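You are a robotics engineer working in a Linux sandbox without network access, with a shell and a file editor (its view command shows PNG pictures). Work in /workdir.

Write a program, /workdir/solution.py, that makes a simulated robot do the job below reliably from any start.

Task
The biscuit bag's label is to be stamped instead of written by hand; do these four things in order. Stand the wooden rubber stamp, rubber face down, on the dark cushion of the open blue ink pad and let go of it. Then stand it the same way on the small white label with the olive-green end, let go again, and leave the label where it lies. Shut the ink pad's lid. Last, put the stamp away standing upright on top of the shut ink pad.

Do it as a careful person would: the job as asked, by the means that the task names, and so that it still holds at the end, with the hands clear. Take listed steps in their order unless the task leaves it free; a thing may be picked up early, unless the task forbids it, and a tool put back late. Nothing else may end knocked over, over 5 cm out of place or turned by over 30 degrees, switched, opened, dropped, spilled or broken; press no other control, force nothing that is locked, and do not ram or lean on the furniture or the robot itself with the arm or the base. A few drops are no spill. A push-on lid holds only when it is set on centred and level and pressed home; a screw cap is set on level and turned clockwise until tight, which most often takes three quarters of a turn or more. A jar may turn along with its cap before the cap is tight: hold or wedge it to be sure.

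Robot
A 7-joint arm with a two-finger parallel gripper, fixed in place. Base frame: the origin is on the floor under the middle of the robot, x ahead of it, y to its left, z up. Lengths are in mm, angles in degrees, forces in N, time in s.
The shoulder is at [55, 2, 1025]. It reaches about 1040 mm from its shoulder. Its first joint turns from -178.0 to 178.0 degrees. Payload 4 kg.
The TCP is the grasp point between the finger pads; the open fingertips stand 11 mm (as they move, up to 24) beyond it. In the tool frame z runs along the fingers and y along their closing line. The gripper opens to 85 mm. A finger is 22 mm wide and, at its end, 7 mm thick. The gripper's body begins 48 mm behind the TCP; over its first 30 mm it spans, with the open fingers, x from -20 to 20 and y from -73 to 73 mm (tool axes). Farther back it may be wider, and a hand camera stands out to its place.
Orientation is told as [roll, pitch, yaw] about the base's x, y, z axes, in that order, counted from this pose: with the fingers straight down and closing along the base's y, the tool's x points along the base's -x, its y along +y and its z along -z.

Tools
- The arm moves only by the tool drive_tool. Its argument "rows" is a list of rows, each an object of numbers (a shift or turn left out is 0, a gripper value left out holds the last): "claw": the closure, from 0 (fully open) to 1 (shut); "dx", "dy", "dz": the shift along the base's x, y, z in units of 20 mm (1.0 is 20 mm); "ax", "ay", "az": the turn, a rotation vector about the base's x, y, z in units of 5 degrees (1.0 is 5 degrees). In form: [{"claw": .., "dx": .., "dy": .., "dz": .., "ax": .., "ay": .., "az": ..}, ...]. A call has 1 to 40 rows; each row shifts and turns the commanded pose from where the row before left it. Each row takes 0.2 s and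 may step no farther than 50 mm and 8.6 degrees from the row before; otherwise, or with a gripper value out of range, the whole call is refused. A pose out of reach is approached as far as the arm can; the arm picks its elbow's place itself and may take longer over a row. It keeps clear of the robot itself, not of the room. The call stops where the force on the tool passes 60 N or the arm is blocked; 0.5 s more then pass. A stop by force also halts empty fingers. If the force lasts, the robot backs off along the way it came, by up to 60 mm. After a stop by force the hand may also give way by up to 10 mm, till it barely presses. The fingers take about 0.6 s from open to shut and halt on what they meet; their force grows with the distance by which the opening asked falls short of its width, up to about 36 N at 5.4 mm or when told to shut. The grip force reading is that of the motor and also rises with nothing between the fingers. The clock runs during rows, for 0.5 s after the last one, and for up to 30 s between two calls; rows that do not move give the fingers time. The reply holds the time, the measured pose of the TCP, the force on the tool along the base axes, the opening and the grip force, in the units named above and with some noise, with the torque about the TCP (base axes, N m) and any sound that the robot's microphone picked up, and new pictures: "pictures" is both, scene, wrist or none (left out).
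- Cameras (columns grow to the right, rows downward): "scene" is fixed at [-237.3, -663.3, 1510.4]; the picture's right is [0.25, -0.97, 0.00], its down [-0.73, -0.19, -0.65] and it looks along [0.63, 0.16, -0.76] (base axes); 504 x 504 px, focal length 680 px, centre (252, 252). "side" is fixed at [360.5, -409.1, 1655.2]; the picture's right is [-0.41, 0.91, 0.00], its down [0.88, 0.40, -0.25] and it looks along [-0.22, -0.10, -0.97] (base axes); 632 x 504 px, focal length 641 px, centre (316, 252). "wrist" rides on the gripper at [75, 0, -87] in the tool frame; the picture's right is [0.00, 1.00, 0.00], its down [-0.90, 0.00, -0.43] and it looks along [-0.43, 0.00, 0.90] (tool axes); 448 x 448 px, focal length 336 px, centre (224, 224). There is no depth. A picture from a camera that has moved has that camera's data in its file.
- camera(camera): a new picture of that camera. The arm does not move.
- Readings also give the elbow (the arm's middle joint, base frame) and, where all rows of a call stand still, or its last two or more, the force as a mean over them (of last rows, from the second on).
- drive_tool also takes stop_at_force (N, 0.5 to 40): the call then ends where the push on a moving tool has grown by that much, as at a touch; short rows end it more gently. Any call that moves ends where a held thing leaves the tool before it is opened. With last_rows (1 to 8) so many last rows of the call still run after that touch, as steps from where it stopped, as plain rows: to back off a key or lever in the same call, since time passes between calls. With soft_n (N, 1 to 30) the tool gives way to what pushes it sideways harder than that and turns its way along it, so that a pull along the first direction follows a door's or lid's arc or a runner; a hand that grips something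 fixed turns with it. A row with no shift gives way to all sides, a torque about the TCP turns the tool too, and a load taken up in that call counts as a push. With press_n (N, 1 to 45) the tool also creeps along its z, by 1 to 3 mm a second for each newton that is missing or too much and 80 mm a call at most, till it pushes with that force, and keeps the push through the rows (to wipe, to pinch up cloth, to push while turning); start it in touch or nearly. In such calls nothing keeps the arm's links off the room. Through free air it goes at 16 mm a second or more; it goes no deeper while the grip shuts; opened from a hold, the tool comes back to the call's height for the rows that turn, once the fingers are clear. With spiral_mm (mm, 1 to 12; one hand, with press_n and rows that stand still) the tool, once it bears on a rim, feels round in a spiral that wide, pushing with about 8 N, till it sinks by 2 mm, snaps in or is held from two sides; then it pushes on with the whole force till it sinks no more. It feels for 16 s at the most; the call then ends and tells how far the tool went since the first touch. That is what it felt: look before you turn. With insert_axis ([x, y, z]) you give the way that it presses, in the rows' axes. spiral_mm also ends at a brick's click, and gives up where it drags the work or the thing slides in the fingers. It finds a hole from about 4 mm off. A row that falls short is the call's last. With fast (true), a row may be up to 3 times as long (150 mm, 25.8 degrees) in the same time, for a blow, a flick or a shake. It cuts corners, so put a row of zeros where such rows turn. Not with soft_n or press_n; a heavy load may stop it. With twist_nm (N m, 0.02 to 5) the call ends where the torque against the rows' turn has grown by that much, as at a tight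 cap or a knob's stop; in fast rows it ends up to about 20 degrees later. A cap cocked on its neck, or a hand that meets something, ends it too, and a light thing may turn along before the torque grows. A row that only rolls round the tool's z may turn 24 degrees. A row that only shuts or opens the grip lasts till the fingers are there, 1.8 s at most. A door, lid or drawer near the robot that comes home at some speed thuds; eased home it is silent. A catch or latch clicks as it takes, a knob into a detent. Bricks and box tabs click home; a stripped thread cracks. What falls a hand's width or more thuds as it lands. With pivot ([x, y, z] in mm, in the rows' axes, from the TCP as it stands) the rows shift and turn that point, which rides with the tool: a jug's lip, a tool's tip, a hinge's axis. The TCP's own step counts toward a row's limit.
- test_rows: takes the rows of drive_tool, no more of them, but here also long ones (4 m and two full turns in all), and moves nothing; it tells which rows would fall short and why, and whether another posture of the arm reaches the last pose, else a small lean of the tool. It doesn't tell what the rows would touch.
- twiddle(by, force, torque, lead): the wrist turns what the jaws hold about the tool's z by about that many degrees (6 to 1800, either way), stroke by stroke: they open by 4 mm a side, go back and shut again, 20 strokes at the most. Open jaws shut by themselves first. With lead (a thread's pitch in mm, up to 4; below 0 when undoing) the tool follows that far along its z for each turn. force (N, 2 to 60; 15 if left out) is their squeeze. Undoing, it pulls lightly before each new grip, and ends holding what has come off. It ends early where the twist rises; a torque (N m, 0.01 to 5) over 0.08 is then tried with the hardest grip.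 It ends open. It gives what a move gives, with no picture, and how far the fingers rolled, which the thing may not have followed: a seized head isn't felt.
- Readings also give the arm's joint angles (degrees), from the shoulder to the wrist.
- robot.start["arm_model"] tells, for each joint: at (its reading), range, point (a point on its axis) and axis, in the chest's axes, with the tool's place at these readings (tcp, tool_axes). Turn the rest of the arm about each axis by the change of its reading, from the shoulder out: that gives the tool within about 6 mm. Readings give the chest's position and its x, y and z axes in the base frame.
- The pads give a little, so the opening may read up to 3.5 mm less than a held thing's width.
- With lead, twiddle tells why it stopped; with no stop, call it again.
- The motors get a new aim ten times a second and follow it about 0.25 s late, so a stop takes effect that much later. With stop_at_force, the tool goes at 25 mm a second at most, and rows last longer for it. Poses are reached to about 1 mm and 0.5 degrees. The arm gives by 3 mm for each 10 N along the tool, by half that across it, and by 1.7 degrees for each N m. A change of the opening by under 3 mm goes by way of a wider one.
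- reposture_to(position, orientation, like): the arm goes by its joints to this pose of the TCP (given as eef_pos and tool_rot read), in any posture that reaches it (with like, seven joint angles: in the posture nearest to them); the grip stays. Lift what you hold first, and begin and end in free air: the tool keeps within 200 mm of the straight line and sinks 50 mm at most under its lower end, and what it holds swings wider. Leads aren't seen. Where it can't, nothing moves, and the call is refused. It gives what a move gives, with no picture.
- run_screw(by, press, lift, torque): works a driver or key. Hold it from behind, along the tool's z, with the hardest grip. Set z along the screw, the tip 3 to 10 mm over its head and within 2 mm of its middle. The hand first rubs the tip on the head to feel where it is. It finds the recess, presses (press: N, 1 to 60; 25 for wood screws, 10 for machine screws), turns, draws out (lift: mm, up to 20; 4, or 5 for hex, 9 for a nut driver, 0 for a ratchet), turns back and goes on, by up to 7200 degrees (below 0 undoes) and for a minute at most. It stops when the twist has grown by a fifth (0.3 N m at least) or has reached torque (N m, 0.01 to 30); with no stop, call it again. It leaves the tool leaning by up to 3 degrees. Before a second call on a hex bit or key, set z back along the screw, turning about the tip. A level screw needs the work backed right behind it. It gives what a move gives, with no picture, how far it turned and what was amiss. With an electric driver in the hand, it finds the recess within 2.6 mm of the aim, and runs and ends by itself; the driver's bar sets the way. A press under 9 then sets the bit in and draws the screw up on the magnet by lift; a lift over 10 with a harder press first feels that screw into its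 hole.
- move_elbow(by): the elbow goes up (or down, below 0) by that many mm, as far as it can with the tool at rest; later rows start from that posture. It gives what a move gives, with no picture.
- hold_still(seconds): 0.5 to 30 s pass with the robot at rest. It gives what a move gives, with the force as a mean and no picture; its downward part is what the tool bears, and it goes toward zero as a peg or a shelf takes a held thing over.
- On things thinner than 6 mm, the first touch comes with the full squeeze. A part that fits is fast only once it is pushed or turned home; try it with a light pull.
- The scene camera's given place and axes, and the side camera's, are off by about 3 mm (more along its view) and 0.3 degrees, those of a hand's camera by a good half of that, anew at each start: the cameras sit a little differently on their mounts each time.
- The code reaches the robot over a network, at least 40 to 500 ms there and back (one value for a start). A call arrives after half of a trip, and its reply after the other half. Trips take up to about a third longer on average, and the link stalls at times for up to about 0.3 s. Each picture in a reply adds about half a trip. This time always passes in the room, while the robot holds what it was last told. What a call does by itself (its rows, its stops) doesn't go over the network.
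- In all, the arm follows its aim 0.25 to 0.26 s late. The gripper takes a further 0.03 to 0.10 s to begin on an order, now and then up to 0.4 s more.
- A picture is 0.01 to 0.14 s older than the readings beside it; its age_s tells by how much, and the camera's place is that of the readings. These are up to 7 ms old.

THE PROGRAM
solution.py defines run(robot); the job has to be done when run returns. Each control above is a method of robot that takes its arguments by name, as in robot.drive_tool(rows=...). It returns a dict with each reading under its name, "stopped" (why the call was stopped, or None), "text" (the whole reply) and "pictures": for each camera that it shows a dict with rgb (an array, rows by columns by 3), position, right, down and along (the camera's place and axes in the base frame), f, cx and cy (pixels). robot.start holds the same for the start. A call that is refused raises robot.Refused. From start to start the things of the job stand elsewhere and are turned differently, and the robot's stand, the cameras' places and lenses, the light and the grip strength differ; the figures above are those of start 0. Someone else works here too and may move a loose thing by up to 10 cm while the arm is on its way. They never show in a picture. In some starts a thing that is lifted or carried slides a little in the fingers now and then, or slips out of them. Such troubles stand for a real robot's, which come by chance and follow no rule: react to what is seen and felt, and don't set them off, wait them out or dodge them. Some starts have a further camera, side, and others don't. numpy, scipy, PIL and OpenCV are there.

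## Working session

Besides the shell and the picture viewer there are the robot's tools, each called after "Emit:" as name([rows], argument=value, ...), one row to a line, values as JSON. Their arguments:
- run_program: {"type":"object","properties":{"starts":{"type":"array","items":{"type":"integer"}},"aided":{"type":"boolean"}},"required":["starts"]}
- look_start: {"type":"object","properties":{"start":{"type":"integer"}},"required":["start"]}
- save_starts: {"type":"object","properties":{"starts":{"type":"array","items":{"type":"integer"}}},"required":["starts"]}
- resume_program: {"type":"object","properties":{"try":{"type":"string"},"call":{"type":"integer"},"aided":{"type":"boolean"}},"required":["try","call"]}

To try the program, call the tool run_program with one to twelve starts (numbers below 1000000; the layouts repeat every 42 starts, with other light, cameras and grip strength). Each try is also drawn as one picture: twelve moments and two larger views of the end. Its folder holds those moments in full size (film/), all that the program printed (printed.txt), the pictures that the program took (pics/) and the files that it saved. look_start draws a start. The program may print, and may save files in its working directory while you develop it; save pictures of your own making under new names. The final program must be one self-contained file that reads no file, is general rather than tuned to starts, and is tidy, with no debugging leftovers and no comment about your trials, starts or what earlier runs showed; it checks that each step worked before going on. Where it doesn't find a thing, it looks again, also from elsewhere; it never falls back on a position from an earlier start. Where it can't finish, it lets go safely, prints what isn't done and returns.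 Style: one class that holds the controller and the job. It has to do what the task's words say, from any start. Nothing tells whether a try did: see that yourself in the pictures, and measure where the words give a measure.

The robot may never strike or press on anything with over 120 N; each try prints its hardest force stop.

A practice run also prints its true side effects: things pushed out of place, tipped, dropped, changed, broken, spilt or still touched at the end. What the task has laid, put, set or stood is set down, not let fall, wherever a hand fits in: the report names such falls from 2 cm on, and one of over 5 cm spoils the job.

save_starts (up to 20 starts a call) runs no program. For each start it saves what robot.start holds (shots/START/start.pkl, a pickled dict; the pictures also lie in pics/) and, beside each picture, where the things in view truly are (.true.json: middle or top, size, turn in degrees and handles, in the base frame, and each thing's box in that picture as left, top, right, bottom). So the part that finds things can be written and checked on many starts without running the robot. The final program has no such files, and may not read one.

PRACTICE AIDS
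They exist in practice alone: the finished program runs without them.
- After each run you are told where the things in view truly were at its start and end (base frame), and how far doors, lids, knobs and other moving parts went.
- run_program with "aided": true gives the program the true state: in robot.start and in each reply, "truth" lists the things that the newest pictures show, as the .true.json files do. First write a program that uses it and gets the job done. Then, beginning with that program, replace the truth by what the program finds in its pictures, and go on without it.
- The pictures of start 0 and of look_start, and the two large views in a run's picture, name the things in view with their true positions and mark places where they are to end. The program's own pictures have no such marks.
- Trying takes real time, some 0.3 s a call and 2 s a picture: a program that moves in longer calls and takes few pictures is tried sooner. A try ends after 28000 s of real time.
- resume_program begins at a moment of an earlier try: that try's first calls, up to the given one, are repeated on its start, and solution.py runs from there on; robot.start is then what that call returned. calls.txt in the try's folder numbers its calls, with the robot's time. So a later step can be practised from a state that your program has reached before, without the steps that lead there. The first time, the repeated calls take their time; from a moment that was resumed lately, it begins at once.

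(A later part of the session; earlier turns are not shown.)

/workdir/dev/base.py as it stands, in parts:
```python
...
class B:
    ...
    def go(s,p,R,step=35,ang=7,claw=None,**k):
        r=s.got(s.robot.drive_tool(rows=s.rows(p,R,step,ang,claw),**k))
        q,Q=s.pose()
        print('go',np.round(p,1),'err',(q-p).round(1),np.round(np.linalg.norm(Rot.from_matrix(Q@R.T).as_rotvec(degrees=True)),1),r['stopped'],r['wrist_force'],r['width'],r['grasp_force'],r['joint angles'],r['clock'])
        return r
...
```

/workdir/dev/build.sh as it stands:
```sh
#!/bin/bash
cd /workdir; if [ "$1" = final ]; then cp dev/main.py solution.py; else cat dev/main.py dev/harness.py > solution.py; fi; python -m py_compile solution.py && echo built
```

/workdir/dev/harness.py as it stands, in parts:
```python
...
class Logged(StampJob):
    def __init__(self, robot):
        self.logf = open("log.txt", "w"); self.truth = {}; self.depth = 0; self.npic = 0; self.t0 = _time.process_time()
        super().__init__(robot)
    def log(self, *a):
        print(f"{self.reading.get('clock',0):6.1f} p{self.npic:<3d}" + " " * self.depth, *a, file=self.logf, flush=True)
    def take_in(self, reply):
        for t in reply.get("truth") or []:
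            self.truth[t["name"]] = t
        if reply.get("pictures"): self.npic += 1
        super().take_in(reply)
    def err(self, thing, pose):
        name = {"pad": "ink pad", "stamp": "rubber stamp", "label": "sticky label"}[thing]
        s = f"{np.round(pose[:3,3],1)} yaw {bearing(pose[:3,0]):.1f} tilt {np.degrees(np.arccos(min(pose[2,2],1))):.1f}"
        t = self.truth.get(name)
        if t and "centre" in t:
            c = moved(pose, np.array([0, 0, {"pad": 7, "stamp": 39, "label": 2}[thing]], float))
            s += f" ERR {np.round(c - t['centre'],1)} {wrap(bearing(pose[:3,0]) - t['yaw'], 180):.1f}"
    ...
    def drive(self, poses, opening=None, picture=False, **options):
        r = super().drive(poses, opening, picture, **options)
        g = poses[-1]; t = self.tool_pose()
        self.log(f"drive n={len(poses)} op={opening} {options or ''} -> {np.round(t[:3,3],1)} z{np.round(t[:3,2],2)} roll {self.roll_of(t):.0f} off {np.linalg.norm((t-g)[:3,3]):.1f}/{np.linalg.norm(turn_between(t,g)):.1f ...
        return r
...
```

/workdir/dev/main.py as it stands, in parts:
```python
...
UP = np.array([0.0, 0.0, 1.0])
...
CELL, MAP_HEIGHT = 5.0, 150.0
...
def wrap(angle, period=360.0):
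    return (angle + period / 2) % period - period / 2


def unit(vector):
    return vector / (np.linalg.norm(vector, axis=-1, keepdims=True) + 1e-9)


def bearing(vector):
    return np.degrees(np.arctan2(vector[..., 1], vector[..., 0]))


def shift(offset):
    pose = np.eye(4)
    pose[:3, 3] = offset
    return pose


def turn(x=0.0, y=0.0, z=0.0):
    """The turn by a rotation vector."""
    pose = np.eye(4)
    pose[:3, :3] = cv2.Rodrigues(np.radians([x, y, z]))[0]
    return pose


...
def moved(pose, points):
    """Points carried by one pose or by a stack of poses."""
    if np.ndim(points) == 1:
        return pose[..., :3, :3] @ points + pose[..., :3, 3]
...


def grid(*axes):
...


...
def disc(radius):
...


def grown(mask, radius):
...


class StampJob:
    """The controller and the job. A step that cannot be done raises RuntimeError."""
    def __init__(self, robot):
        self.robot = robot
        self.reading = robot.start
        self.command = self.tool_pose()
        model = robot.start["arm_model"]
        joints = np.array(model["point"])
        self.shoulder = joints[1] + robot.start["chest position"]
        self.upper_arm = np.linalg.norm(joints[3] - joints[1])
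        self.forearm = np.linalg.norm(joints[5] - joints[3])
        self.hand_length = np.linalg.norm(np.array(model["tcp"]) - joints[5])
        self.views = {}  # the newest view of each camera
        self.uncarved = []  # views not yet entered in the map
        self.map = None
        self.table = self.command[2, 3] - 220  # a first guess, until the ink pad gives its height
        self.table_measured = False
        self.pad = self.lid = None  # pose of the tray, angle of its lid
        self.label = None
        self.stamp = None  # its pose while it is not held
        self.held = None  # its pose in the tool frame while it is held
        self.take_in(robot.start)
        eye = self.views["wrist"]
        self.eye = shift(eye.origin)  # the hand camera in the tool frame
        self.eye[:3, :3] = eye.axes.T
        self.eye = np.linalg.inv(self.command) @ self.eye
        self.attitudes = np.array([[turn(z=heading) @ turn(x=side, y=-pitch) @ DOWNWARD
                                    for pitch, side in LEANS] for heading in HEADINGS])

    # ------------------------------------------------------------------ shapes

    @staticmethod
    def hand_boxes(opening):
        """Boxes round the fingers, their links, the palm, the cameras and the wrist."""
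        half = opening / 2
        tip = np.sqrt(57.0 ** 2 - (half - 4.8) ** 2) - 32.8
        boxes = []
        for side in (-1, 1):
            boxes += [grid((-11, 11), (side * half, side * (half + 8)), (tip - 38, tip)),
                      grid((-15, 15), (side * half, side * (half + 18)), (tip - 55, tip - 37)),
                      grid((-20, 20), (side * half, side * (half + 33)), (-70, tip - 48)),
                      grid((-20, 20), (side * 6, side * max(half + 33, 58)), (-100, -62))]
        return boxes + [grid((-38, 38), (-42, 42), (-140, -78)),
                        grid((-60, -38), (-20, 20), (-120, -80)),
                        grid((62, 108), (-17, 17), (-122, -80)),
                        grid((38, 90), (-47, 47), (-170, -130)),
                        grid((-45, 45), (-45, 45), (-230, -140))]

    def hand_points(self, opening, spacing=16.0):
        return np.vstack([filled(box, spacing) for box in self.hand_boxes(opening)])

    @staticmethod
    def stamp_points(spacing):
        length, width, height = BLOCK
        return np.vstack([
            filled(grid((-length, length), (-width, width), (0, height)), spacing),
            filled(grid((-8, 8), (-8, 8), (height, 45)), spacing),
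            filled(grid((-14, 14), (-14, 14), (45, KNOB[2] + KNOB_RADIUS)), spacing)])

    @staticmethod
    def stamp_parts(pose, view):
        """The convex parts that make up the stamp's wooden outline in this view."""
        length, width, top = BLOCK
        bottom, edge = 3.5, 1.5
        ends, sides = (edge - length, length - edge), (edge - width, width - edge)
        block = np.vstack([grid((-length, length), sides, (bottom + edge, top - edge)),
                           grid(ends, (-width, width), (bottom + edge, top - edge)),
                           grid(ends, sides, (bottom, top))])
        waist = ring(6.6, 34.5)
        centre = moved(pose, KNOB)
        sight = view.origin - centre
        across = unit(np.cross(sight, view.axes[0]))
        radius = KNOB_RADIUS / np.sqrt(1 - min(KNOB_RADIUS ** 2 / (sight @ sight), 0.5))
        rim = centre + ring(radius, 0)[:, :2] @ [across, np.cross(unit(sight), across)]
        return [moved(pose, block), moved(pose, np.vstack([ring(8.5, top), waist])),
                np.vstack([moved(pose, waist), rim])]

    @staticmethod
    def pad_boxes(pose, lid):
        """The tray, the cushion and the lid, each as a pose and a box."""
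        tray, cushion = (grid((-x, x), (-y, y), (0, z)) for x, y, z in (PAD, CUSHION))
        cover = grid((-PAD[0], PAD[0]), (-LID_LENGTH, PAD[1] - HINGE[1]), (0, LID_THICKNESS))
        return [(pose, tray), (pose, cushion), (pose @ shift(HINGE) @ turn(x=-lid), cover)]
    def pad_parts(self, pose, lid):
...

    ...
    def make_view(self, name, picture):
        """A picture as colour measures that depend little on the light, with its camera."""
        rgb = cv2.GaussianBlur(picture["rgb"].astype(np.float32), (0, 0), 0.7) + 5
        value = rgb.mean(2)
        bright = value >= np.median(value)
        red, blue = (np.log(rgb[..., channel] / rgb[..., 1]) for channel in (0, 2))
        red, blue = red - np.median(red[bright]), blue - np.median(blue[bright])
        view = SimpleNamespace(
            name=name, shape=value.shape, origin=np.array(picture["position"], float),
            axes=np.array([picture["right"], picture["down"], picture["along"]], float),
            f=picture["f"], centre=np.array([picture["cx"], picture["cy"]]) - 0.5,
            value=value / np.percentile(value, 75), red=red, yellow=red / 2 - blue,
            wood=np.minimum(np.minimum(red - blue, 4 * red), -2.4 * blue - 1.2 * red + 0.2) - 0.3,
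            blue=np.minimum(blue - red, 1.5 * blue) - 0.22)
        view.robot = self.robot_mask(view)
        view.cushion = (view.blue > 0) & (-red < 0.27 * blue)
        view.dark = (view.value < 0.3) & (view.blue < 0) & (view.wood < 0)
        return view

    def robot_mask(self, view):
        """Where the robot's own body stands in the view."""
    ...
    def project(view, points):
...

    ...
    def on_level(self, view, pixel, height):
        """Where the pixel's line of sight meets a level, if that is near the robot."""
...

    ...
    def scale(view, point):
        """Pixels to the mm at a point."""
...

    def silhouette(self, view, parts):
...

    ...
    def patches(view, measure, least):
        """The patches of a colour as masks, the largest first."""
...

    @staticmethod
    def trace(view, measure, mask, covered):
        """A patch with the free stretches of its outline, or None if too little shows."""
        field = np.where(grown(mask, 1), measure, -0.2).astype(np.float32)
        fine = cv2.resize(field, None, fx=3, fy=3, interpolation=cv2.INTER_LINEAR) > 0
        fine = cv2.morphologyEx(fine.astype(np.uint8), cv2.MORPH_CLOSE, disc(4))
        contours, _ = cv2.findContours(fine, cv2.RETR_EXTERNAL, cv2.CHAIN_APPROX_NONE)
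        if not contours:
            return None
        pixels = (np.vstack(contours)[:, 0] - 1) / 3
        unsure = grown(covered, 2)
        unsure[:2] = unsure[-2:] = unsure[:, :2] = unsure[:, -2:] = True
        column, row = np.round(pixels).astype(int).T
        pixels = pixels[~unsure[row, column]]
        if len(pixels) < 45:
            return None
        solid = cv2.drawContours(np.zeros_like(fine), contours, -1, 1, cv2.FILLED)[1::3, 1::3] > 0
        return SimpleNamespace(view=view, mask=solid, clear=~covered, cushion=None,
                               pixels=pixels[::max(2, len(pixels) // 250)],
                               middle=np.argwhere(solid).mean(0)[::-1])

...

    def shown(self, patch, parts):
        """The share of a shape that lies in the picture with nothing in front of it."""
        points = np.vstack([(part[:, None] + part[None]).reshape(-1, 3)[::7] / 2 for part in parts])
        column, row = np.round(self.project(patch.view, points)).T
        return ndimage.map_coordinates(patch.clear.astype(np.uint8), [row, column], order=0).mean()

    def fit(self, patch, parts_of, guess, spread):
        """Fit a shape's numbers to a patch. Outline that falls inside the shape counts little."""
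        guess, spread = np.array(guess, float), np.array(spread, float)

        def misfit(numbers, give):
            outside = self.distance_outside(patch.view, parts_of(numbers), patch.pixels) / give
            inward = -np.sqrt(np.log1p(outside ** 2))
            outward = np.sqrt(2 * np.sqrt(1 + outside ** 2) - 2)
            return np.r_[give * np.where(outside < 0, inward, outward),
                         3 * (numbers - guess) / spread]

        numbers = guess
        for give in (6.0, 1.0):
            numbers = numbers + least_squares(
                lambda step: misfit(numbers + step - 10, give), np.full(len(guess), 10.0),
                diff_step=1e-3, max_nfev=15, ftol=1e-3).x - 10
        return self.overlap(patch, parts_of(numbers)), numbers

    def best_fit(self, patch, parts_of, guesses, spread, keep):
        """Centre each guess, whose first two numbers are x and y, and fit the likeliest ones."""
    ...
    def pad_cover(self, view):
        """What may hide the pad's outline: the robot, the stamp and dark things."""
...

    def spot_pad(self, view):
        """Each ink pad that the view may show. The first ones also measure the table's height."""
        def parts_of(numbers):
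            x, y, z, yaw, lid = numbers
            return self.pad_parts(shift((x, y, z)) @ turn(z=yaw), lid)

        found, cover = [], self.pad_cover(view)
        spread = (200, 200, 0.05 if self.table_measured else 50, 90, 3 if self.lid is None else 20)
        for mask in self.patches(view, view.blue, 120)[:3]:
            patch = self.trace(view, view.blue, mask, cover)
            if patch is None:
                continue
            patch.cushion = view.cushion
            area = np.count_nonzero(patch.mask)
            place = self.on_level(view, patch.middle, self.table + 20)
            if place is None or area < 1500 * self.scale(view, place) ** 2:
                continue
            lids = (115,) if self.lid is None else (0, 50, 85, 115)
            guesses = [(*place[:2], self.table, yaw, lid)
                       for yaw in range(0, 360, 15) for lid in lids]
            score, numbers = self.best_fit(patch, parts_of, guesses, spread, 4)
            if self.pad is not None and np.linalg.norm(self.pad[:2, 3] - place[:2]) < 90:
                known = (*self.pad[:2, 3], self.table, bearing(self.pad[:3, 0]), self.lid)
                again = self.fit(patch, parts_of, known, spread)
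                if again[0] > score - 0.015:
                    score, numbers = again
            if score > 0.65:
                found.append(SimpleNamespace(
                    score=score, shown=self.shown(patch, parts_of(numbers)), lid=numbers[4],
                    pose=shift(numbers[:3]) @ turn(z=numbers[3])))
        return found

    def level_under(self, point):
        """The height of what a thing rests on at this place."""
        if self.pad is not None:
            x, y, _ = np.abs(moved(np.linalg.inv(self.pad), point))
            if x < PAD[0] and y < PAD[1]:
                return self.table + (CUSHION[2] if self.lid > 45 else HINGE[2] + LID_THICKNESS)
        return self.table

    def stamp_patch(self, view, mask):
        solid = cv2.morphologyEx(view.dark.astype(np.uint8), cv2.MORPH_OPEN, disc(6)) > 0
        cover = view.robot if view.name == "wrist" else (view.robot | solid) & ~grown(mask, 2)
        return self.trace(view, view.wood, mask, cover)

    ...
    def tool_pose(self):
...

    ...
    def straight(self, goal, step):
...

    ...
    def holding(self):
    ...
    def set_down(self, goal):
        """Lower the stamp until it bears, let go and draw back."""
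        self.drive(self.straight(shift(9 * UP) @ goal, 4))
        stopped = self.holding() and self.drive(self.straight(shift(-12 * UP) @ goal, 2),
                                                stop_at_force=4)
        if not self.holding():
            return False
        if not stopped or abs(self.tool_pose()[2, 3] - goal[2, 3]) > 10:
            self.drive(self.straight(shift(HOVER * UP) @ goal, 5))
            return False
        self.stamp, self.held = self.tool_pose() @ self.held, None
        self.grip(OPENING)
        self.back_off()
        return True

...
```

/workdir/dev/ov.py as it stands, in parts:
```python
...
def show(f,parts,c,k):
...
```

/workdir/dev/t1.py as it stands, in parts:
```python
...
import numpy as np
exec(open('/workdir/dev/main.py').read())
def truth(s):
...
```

View /workdir/dev/b.png

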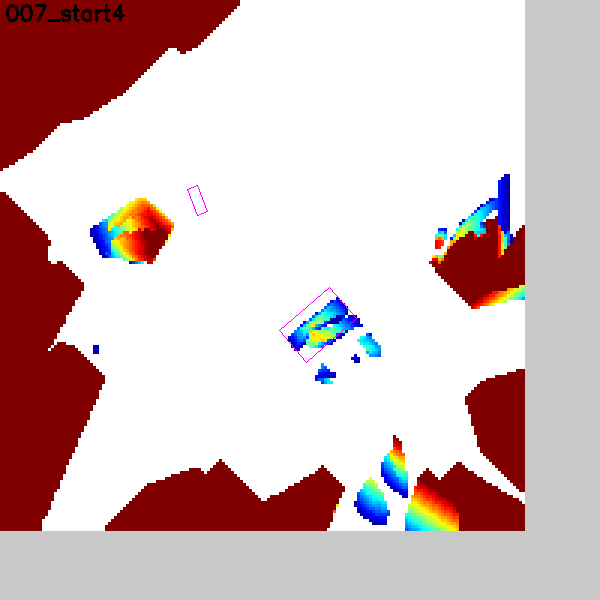

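```bash
cd /workdir; cat > dev/ed.py <<'EOF'
def edit(pairs, path='/workdir/dev/main.py'):
    s=open(path).read()
    for a,b in pairs:
        assert s.count(a)==1,(s.count(a),a[:80])
        s=s.replace(a,b)
    open(path,'w').write(s)
def between(a,b,new,path='/workdir/dev/main.py'):
    s=open(path).read()
    assert s.count(a)==1,(s.count(a),a); i=s.index(a); j=s.index(b,i+1)
    open(path,'w').write(s[:i]+new+s[j:])
EOF
python - <<'EOF'
import sys; sys.path.insert(0,'/workdir/dev')
from ed import *
edit([
("""        view.robot = self.robot_mask(view)
""","""        view.warmth = rgb[..., 1] * (np.exp(red) - np.exp(blue))  # mixes evenly across an edge
        view.robot = self.robot_mask(view)
"""),
("""    def trace(view, measure, mask, covered):
        \"\"\"A patch with the free stretches of its outline, or None if too little shows.\"\"\"
""","""    def trace(view, measure, contrast, mask, covered):
        \"\"\"A patch with the free stretches of its outline, or None if too little shows.
        The outline is drawn to where the contrast falls most steeply.\"\"\"
"""),
("""        pixels = (np.vstack(contours)[:, 0] - 1) / 3
""","""        pixels = (np.vstack(contours)[:, 0] - 1) / 3
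        along = np.vstack([np.roll(line, 6, 0) - np.roll(line, -6, 0) for line in contours])[:, 0]
        outward, reach = unit(along[:, ::-1] * [1, -1]), np.arange(-3.5, 3.6, 0.5)
        across = pixels + reach[:, None, None] * outward
        profile = ndimage.map_coordinates(contrast, across.T[::-1], order=1, mode="nearest")
        fall = np.maximum(-np.gradient(profile, axis=1), 0) ** 3 + 1e-6
        pixels = pixels + (fall @ reach / fall.sum(1))[:, None] * outward
"""),
("""        column, row = np.round(pixels).astype(int).T
        pixels = pixels[~unsure[row, column]]
""","""        pixels = pixels[~ndimage.map_coordinates(unsure, pixels.T[::-1], order=0, mode="nearest")]
"""),
("reshape(-1, 3)[::7] / 2 for part in parts])","reshape(-1, 3)[::5] / 2 for part in parts])"),
("self.trace(view, view.wood, mask, cover)","self.trace(view, view.wood, view.warmth, mask, cover)"),
])
between("    def spot_pad(self, view):","    def level_under",'''    def spot_pad(self, view):
        """Each ink pad that the view may show. Where it still lies as known, only that one."""
        def parts_of(numbers):
            x, y, z, yaw, lid = numbers
            return self.pad_parts(shift((x, y, z)) @ turn(z=yaw), max(lid, -2))

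        def patch_of(mask):
            patch = self.trace(view, view.blue, -view.warmth, mask, cover)
            if patch is not None:
                patch.cushion = view.cushion
            return patch

        def sighting(patch, score, numbers):
            return SimpleNamespace(score=score, shown=self.shown(patch, parts_of(numbers)),
                                   pose=shift(numbers[:3]) @ turn(z=numbers[3]),
                                   lid=max(numbers[4], 0.0))

        found, cover, masks = [], self.pad_cover(view), self.patches(view, view.blue, 120)
        spread = (200, 200, 0.05 if self.table_measured else 50, 90, 3 if self.lid is None else 20)
        if self.pad is not None:
            known = (*self.pad[:2, 3], self.table, bearing(self.pad[:3, 0]), self.lid)
            outline = self.silhouette(view, parts_of(known))
            pieces = [mask for mask in masks if outline[mask].mean() > 0.2]
            patch = patch_of(np.any(pieces, 0)) if pieces else None
            if patch is not None:
                found.append(sighting(patch, *self.fit(patch, parts_of, known, spread)))
                if found[0].score > 0.88:
                    return found
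        for patch in filter(None, map(patch_of, masks[:3])):
            place = self.on_level(view, patch.middle, self.table + 20)
            if place is None or np.count_nonzero(patch.mask) < 1500 * self.scale(view, place) ** 2:
                continue
            lids = (115,) if self.lid is None else (0, 50, 85, 115)
            guesses = [(*place[:2], self.table, yaw, lid)
                       for yaw in range(0, 360, 15) for lid in lids]
            score, numbers = self.best_fit(patch, parts_of, guesses, spread, 4)
            if numbers is not None:
                found.append(sighting(patch, score, numbers))
                if self.pad is not None:  # a change has to show plainly
                    found[-1].score -= 0.02 + 0.3 * max(0.7 - found[-1].shown, 0)
        return [entry for entry in found if entry.score > 0.65]

''')
edit([
("""        self.uncarved = []
        solid = ~room.free""","""        self.uncarved = []
        taken = [(self.pad, grid(range(-64, 65, 3), range(-44, 86 if self.lid > 100 else 46, 3), [0]))]
        if self.stamp is not None:
            taken.append((self.stamp, grid(range(-36, 37, 3), range(-21, 22, 3), [0])))
        for pose, footprint in taken:  # where these stand there is no other clutter
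            cells = np.round((moved(pose, footprint) - room.low) / CELL).astype(int)
            room.free[tuple(np.clip(cells, 0, room.shape - 1)[:, :2].T)] = True
        solid = ~room.free"""),
("""        self.drive(self.straight(shift(9 * UP) @ goal, 4))
        stopped = self.holding() and self.drive(self.straight(shift(-12 * UP) @ goal, 2),
                                                stop_at_force=4)
""","""        stopped = self.drive(self.straight(shift(-12 * UP) @ goal, 2.5), stop_at_force=4)
"""),
("""        if not stopped or abs(self.tool_pose()[2, 3] - goal[2, 3]) > 10:
""","""        if not stopped:
"""),
])
edit([
("""        if reply.get("pictures"): self.npic += 1
        super().take_in(reply)
""","""        super().take_in(reply)
        if reply.get("pictures"):
            self.npic += 1
            pics = {n: {**p, "rgb": None} for n, p in reply["pictures"].items()}
            self.dump.append(dict(reading={k: v for k, v in self.reading.items() if k not in ("pictures", "truth", "text")}, pics=pics, truth=dict(self.truth), fresh=[t["name"] for t in reply.get("truth") or []],
                 state={k: getattr(self, k) for k in "pad lid label stamp held table table_measured".split()}))
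"""),
("""            self.truth[t["name"]] = t
""","""            o = self.truth.get(t["name"])
            if o and "centre" in t and "biscuit" not in t["name"] and "tart" not in t["name"] and (t["name"] != "rubber stamp" or (self.held is None and self.stamp is not None and self.was_free)):
                if np.linalg.norm(np.subtract(o["centre"], t["centre"])) > 4 and t["name"] != "ink pad lid" or abs(o.get("now", 0) - t.get("now", 0)) > 2: self.log("!!! MOVED", t["name"], o["centre"], "->", t["centre"], t.get("now", ""))
            if t["name"] == "rubber stamp": self.was_free = self.held is None
            self.truth[t["name"]] = t
"""),
("self.npic = 0;","self.npic = 0; self.dump = []; self.was_free = False;"),
("""{wrap(bearing(pose[:3,0]) - t['yaw'], 180):.1f}\"""","""{wrap(bearing(pose[:3,0]) - t['yaw'], 180):.1f} truetilt {t.get('tilt')}\""""),
("""        if self.map is not None:
""","""        _pickle.dump(dict(dump=self.dump, model=self.robot.start["arm_model"]), open("dump.pkl", "wb"))
        if self.map is not None:
"""),
("""w={self.reading['width']} F""","""w={self.reading['width']} g={self.reading['grasp_force']} F"""),
("""\"STOP " + str(r) if r""","""\"STOP " + str(r)[8:60] if r"""),
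],'/workdir/dev/harness.py')
EOF
cat > dev/t3.py <<'EOF'
import sys,json,pickle,types,glob
import numpy as np
from PIL import Image
exec(open('/workdir/dev/main.py').read())
d=pickle.load(open('/workdir/shots/4/start.pkl','rb'))
j=StampJob(types.SimpleNamespace(start=d))
def load(n):
    m=json.load(open(f'/workdir/runs/007_start4/pics/{n:03d}_wrist.json')); print(m) if n==1 else 0
    return m
load(1)
EOF
python dev/t3.py; (python dev/t1.py 0 21 > dev/o1.txt & python dev/t1.py 21 42 > dev/o2.txt; wait); cat dev/o1.txt dev/o2.txt | cut -c1-250
```

```text
{'position': [261.7, -421.4, 1070.1], 'right': [-0.4987, 0.8667, 0.0003], 'down': [0.8665, 0.4987, 0.0235], 'along': [0.0203, 0.012, -0.9997], 'f': 336.3, 'cx': 224.0, 'cy': 224.0, 'age_s': 0.017}
0  scene:stamp[0.61 s1.0 887 z14 -24°] 4s
1  scene:stamp[0.74 s1.0 3 z0 13°] side:stamp[0.81 s0.9 951 z30 17°] 4s
2  side:label MISS 5s
3  wrist:pad[0.75 s1.0 36 z101 -90°] 4s
7  side:pad[0.72 s0.3 45 z59 -96°] 4s
8  scene:pad[0.90 s1.0 33 z-18 1°] scene:stamp[0.69 s1.0 926 z14 -1°] 3s
11  scene:stamp[0.73 s1.0 904 z14 -56°] 3s
12  wrist:pad[0.97 s0.5 29 z-14 0°] side:label MISS 3s
15  scene:stamp[0.63 s0.9 940 z30 -33°] 5s
16  side:stamp[0.64 s1.0 974 z14 21°] 5s
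18  scene:pad[0.71 s1.0 34 z10 -89°] 4s
20  scene:pad MISS 4s
23  scene:pad[0.90 s1.0 28 z-20 -1°] 4s
24  scene:pad MISS scene:stamp[0.66 s0.9 864 z14 24°] 4s
27  scene:pad MISS 3s
28  scene:pad MISS 3s
29  scene:stamp[0.61 s1.0 847 z14 7°] side:label MISS 3s
30  wrist:pad[0.82 s0.2 61 z36 1°] 3s
31  side:stamp[0.79 s0.2 368 z14 -83°] 4s
33  scene:pad[0.93 s1.0 37 z-31 -1°] 3s
35  side:label MISS 5s
36  wrist:pad[0.93 s0.5 46 z-40 -90°] scene:stamp[0.65 s1.0 888 z14 -42°] side:label MISS 5s
38  side:label MISS 4s
39  scene:pad[0.92 s1.0 51 z-44 0°] 4s
40  scene:pad[0.94 s1.0 21 z-24 1°] 5s
```

```bash
cd /workdir; cat > dev/t4.py <<'EOF'
import sys,json,pickle,types
import numpy as np
exec(open('/workdir/dev/main.py').read())
ims=[]
for s in map(int,sys.argv[1:]):
    d=pickle.load(open(f'/workdir/shots/{s}/start.pkl','rb')); j=StampJob(types.SimpleNamespace(start=d))
    t=[t for t in json.load(open(f'/workdir/shots/{s}/pics/000_scene.true.json'))['things'] if t['name']=='ink pad'][0]
    v=j.views['scene']; c=np.round(j.project(v,np.array(t['centre']))).astype(int)
    def crop(a): 
        a=cv2.copyMakeBorder(a,100,100,100,100,0); return cv2.resize(a[c[1]+10:c[1]+170,c[0]+20:c[0]+180],(300,300),interpolation=cv2.INTER_NEAREST)
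    rgb=(255*(d['pictures']['scene']['rgb']/255)**0.7).astype(np.uint8)
    m=np.dstack([j.pad_cover(v)*255,v.cushion*255,(v.blue>0)*255]).astype(np.uint8)
    b=np.clip((v.blue+0.22)*400,0,255).astype(np.uint8)
    ims.append(np.vstack([crop(rgb),crop(m),crop(np.dstack([b]*3))]))
cv2.imwrite('/workdir/dev/a.png',np.hstack(ims)[...,::-1])
EOF
python dev/t4.py 18 20 24 27 28
```

```text
(no output)
```

View /workdir/dev/a.png

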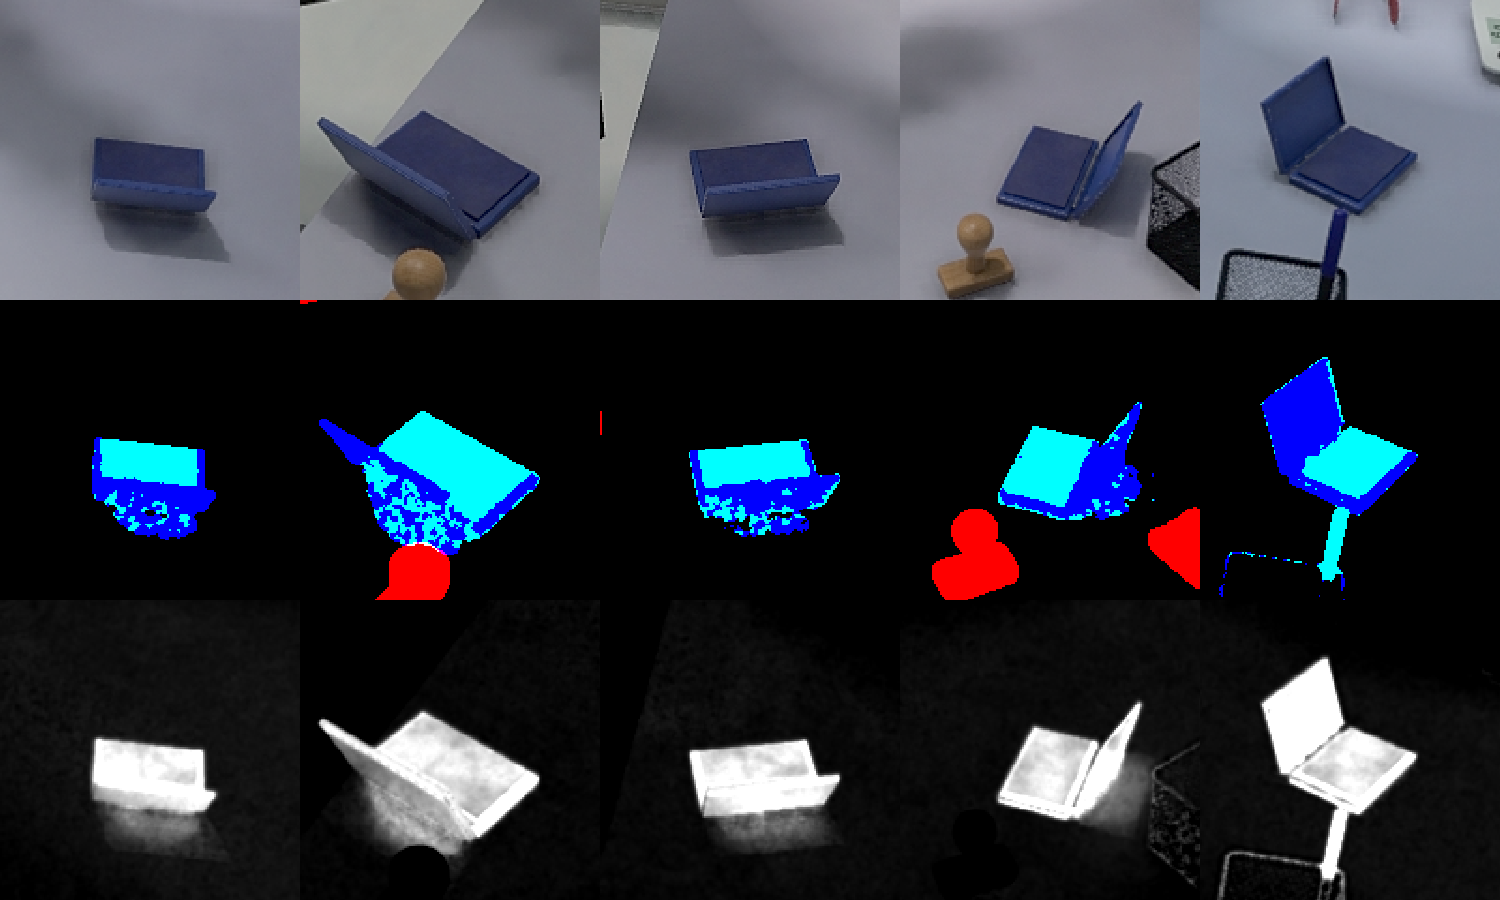

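```bash
cd /workdir; python - <<'EOF'
import sys; sys.path.insert(0,'/workdir/dev')
from ed import *
between("    @staticmethod\n    def trace(","    def shown(",'''    @staticmethod
    def trace(view, measure, contrast, mask, covered):
        """A patch with the free, sharp stretches of its outline, or None if too little shows.
        The outline is drawn to where the contrast falls most steeply."""
        field = np.where(grown(mask, 1), measure, -0.2).astype(np.float32)
        fine = cv2.resize(field, None, fx=3, fy=3, interpolation=cv2.INTER_LINEAR) > 0
        fine = cv2.morphologyEx(fine.astype(np.uint8), cv2.MORPH_CLOSE, disc(4))
        contours, _ = cv2.findContours(fine, cv2.RETR_EXTERNAL, cv2.CHAIN_APPROX_NONE)
        if not contours:
            return None
        pixels = (np.vstack(contours)[:, 0] - 1) / 3
        along = np.vstack([np.roll(line, 6, 0) - np.roll(line, -6, 0) for line in contours])[:, 0]
        outward, reach = unit(along[:, ::-1] * [1, -1]), np.arange(-3.5, 3.6, 0.5)
        across = pixels + reach[:, None, None] * outward
        profile = ndimage.map_coordinates(contrast, across.T[::-1], order=1, mode="nearest")
        fall = np.maximum(-np.gradient(profile, axis=1), 0.01)
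        pixels = pixels + np.average(0 * fall + reach, 1, fall ** 3)[:, None] * outward
        unsure = grown(covered, 2)
        unsure[:2] = unsure[-2:] = unsure[:, :2] = unsure[:, -2:] = True
        free = ~ndimage.map_coordinates(unsure, pixels.T[::-1], order=0, mode="nearest")
        pixels = pixels[free & (fall.max(1) > 0.3 * np.percentile(fall.max(1), 75))]
        if len(pixels) < 45:
            return None
        solid = cv2.drawContours(np.zeros_like(fine), contours, -1, 1, cv2.FILLED)[1::3, 1::3] > 0
        core = solid & (measure >= 0.5 * np.percentile(measure[mask], 70))  # not a tinted shadow
        return SimpleNamespace(view=view, mask=solid, core=core, clear=~covered, cushion=None,
                               pixels=pixels[::max(2, len(pixels) // 250)],
                               middle=np.argwhere(core).mean(0)[::-1])

    def overlap(self, patch, parts):
        """From 0 to 1, how well a shape and a patch agree where nothing covers them."""
        shape = self.silhouette(patch.view, parts) & patch.clear
        core = patch.core & patch.clear
        agreed = np.count_nonzero(shape & patch.mask)
        if patch.cushion is not None:
            _, cushion, lid = parts
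            expected = self.silhouette(patch.view, [cushion[1::2]])
            if (patch.view.origin - lid[0]) @ (lid[1] - lid[0]) > 0:  # the lid's outside shows
                expected &= ~self.silhouette(patch.view, [lid])
            agreed -= 0.4 * np.count_nonzero(expected & ~patch.cushion & core)
            agreed -= 0.1 * np.count_nonzero(~expected & patch.cushion & core)
        return agreed / max(np.count_nonzero(shape | core), 1)

''')
edit([("""            outward = np.sqrt(2 * np.sqrt(1 + outside ** 2) - 2)
""","""            outward = 1.5 * np.sqrt(np.log1p(outside ** 2 / 2.25))
"""),
("""Fit a shape's numbers to a patch. Outline that falls inside the shape counts little.""","""Fit a shape's numbers to a patch. Stray outline counts little, least inside it.""")])
EOF
(python dev/t1.py 0 21 > dev/o1.txt & python dev/t1.py 21 42 > dev/o2.txt; wait); cat dev/o1.txt dev/o2.txt | cut -c1-250
```

```text
0  scene:stamp[0.61 s1.0 889 z14 71°] 5s
1  side:stamp[0.85 s0.9 951 z30 15°] 5s
2  side:pad[0.86 s1.0 9 z133 -90°] side:label MISS 5s
7  side:pad[0.77 s0.3 44 z60 -96°] 4s
8  scene:pad[0.93 s1.0 33 z-18 1°] scene:stamp[0.73 s0.9 888 z30 -51°] 3s
11  scene:stamp[0.75 s1.0 904 z14 -57°] 5s
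12  side:label MISS 4s
15  scene:stamp[0.64 s0.9 940 z30 -32°] 5s
16  side:stamp[0.66 s1.0 965 z14 14°] 5s
17  scene:stamp[0.60 s0.9 812 z14 62°] 5s
23  scene:pad[0.95 s1.0 27 z-19 -1°] 4s
24  scene:stamp[0.65 s0.9 861 z14 24°] 4s
27  scene:pad[0.92 s1.0 29 z-26 -0°] scene:stamp[0.63 s0.9 866 z30 -22°] 3s
28  scene:pad[0.89 s1.0 30 z-16 1°] 3s
29  scene:stamp[0.62 s1.0 847 z14 8°] side:label MISS 3s
30  wrist:pad[0.97 s0.2 50 z30 0°] 3s
31  side:stamp[0.76 s0.2 356 z30 -4°] 5s
33  scene:pad[0.97 s1.0 37 z-31 -1°] 5s
35  side:label MISS 5s
36  wrist:pad[0.94 s0.4 49 z46 -89°] scene:stamp[0.66 s1.0 888 z14 -42°] side:label MISS 5s
37  wrist:pad[0.79 s0.9 17 z73 91°] 4s
38  side:label MISS 4s
39  scene:pad[0.94 s1.0 51 z-44 0°] 4s
40  scene:pad[0.96 s1.0 22 z-24 1°] 5s
```

```bash
cd /workdir; dev/build.sh
```

```text
built
```

Emit:
run_program(starts=[4,1,6,9], aided=true)

```text
start 4: the program ran to its end; ended at 165 s after 47 calls; force stops 0; side effects: none; picture: runs/008_start4/film.png
truly, at the start (base frame, mm): rubber stamp middle [62.0, -466.0, 789.0], turned -65.0 degrees; ink pad middle [238.0, -432.0, 757.0], turned -52.0 degrees; sticky label middle [15.0, -644.0, 752.0], turned 21.0 degrees; ink pad lid middle [283.0, -396.0, 788.0], turned to 115.1 degrees (shut 0.0, open 180.0); tongs middle [584.0, -265.0, 765.0], turned -129.0 degrees; pillow biscuit middle [695.0, -312.0, 759.0], turned -20.0 degrees; pillow biscuit middle [711.0, -330.0, 759.0], turned -52.0 degrees; pillow biscuit middle [713.0, -295.0, 759.0], turned -72.0 degrees; kitchen scale middle [654.0, -513.0, 759.0], turned -131.0 degrees; pillow biscuit middle [729.0, -309.0, 759.0], turned -10.0 degrees; pillow biscuit middle [729.0, -272.0, 759.0], turned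 -46.0 degrees; pillow biscuit middle [735.0, -348.0, 759.0], turned -85.0 degrees; pillow biscuit dish middle [739.0, -300.0, 764.0], turned -130.0 degrees; pillow biscuit middle [746.0, -292.0, 759.0], turned -13.0 degrees; pillow biscuit middle [748.0, -326.0, 759.0], turned 30.0 degrees; pillow biscuit middle [745.0, -256.0, 759.0], turned -15.0 degrees
truly, at the end (base frame, mm): rubber stamp middle [237.0, -434.0, 805.0], turned -50.0 degrees; ink pad middle [237.0, -433.0, 757.0], turned -52.0 degrees; sticky label middle [15.0, -644.0, 752.0], turned 21.0 degrees; ink pad lid middle [237.0, -433.0, 765.0], turned to -0.0 degrees (shut 0.0, open 180.0); blue marker pen middle [103.0, -741.0, 822.0], turned -102.0 degrees; backing paper middle [15.0, -644.0, 750.0], turned 21.0 degrees; mesh pen holder middle [64.0, -742.0, 796.0], turned -131.0 degrees
truly, parts that move: ink pad lid turns from 0 (shut) to 180 (open) degrees: 115.1 at the start, -0 to 115.2 on the way, -0 at the end
Done: find the ink pad, the label and the stamp.
Done: stand the stamp on the cushion.
Done: stand the stamp on the label.
Done: shut the lid.
Done: stand the stamp on the shut ink pad.

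start 1: the program ran to its end; ended at 429 s after 156 calls; force stops 0; side effects: none; picture: runs/008_start1/film.png
truly, at the start (base frame, mm): rubber stamp middle [60.0, -482.0, 789.0], turned -26.0 degrees; ink pad middle [384.0, -805.0, 757.0], turned -42.0 degrees; sticky label middle [63.0, -706.0, 752.0], turned 76.0 degrees; ink pad lid middle [422.0, -763.0, 788.0], turned to 115.1 degrees (shut 0.0, open 180.0); tongs middle [655.0, -335.0, 765.0], turned -129.0 degrees; pillow biscuit middle [766.0, -383.0, 759.0], turned -20.0 degrees; kitchen scale tare button middle [624.0, -568.0, 769.0], slid to -0.0 (shut 0.0, open 2.0); pillow biscuit middle [784.0, -366.0, 759.0], turned -72.0 degrees; pillow biscuit middle [782.0, -401.0, 759.0], turned -52.0 degrees; pillow biscuit middle [800.0, -343.0, 759.0], turned -46.0 degrees
truly, at the end (base frame, mm): rubber stamp middle [299.0, -709.0, 789.0], turned -85.0 degrees; ink pad middle [384.0, -805.0, 757.0], turned -42.0 degrees; sticky label middle [63.0, -706.0, 752.0], turned 76.0 degrees; ink pad lid middle [422.0, -763.0, 788.0], turned to 115.1 degrees (shut 0.0, open 180.0); blue marker pen middle [207.0, -778.0, 822.0], turned -102.0 degrees; blue marker cap middle [196.0, -789.0, 768.0], turned -102.0 degrees; mesh pen holder middle [168.0, -779.0, 796.0], turned -131.0 degrees; kitchen scale tare button middle [624.0, -568.0, 769.0], slid to -0.0 (shut 0.0, open 2.0); kitchen scale middle [725.0, -583.0, 759.0], turned -131.0 degrees; backing paper middle [63.0, -706.0, 750.0], turned 76.0 degrees
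truly, parts that move: ink pad lid turns from 0 (shut) to 180 (open) degrees: 115.1 at the start, 115.1 to 115.1 on the way, 115.1 at the end; kitchen scale tare button slides from 0 (shut) to 2 (open) mm: -0 at the start, -0 to -0 on the way, -0 at the end
Done: find the ink pad, the label and the stamp.
The stamp has left the fingers.
The stamp has left the fingers.
Stopped: the stamp would not stand on the cushion. Not done: stand the stamp on the cushion; stand the stamp on the label; shut the lid; stand the stamp on the shut ink pad.

start 6: the program ran to its end; ended at 166 s after 48 calls; force stops 0; side effects: none; picture: runs/008_start6/film.png
truly, at the start (base frame, mm): rubber stamp middle [21.0, -473.0, 789.0], turned -168.0 degrees; ink pad middle [89.0, -554.0, 757.0], turned 136.0 degrees; sticky label middle [51.0, -718.0, 752.0], turned 22.0 degrees; ink pad lid middle [49.0, -595.0, 788.0], turned to 115.1 degrees (shut 0.0, open 180.0); backing paper middle [51.0, -718.0, 750.0], turned 22.0 degrees; blue marker pen middle [154.0, -761.0, 822.0], turned -102.0 degrees; mesh pen holder middle [115.0, -762.0, 796.0], turned -131.0 degrees
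truly, at the end (base frame, mm): rubber stamp middle [92.0, -551.0, 805.0], turned 126.0 degrees; ink pad middle [93.0, -550.0, 757.0], turned 135.0 degrees; sticky label middle [52.0, -718.0, 752.0], turned 22.0 degrees; ink pad lid middle [93.0, -550.0, 765.0], turned to -0.0 degrees (shut 0.0, open 180.0); blue marker pen middle [154.0, -761.0, 822.0], turned -102.0 degrees; backing paper middle [52.0, -718.0, 750.0], turned 22.0 degrees; mesh pen holder middle [115.0, -762.0, 796.0], turned -131.0 degrees; blue marker cap middle [143.0, -772.0, 768.0], turned -102.0 degrees
truly, parts that move: ink pad lid turns from 0 (shut) to 180 (open) degrees: 115.1 at the start, -0 to 115.2 on the way, -0 at the end
Done: find the ink pad, the label and the stamp.
Done: stand the stamp on the cushion.
Done: stand the stamp on the label.
Done: shut the lid.
Done: stand the stamp on the shut ink pad.

start 9: the program ran to its end; ended at 153 s after 48 calls; force stops 0; side effects: none; picture: runs/008_start9/film.png
truly, at the start (base frame, mm): rubber stamp middle [142.0, -586.0, 789.0], turned 33.0 degrees; ink pad middle [273.0, -706.0, 757.0], turned -47.0 degrees; sticky label middle [170.0, -846.0, 752.0], turned 78.0 degrees; ink pad lid middle [315.0, -667.0, 788.0], turned to 115.1 degrees (shut 0.0, open 180.0)
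truly, at the end (base frame, mm): rubber stamp middle [269.0, -707.0, 805.0], turned -35.0 degrees; ink pad middle [271.0, -709.0, 757.0], turned -47.0 degrees; sticky label middle [170.0, -846.0, 752.0], turned 78.0 degrees; ink pad lid middle [271.0, -709.0, 765.0], turned to -0.0 degrees (shut 0.0, open 180.0); backing paper middle [170.0, -846.0, 750.0], turned 78.0 degrees; blue marker pen middle [105.0, -880.0, 822.0], turned -102.0 degrees; mesh pen holder middle [66.0, -881.0, 796.0], turned -131.0 degrees; blue marker cap middle [94.0, -891.0, 768.0], turned -102.0 degrees; kitchen scale tare button middle [624.0, -568.0, 769.0], slid to -0.0 (shut 0.0, open 2.0)
truly, parts that move: ink pad lid turns from 0 (shut) to 180 (open) degrees: 115.1 at the start, -0 to 115.2 on the way, -0 at the end; kitchen scale tare button slides from 0 (shut) to 2 (open) mm: -0 at the start, -0 to -0 on the way, -0 at the end
Done: find the ink pad, the label and the stamp.
Done: stand the stamp on the cushion.
Done: stand the stamp on the label.
Done: shut the lid.
Done: stand the stamp on the shut ink pad.
```

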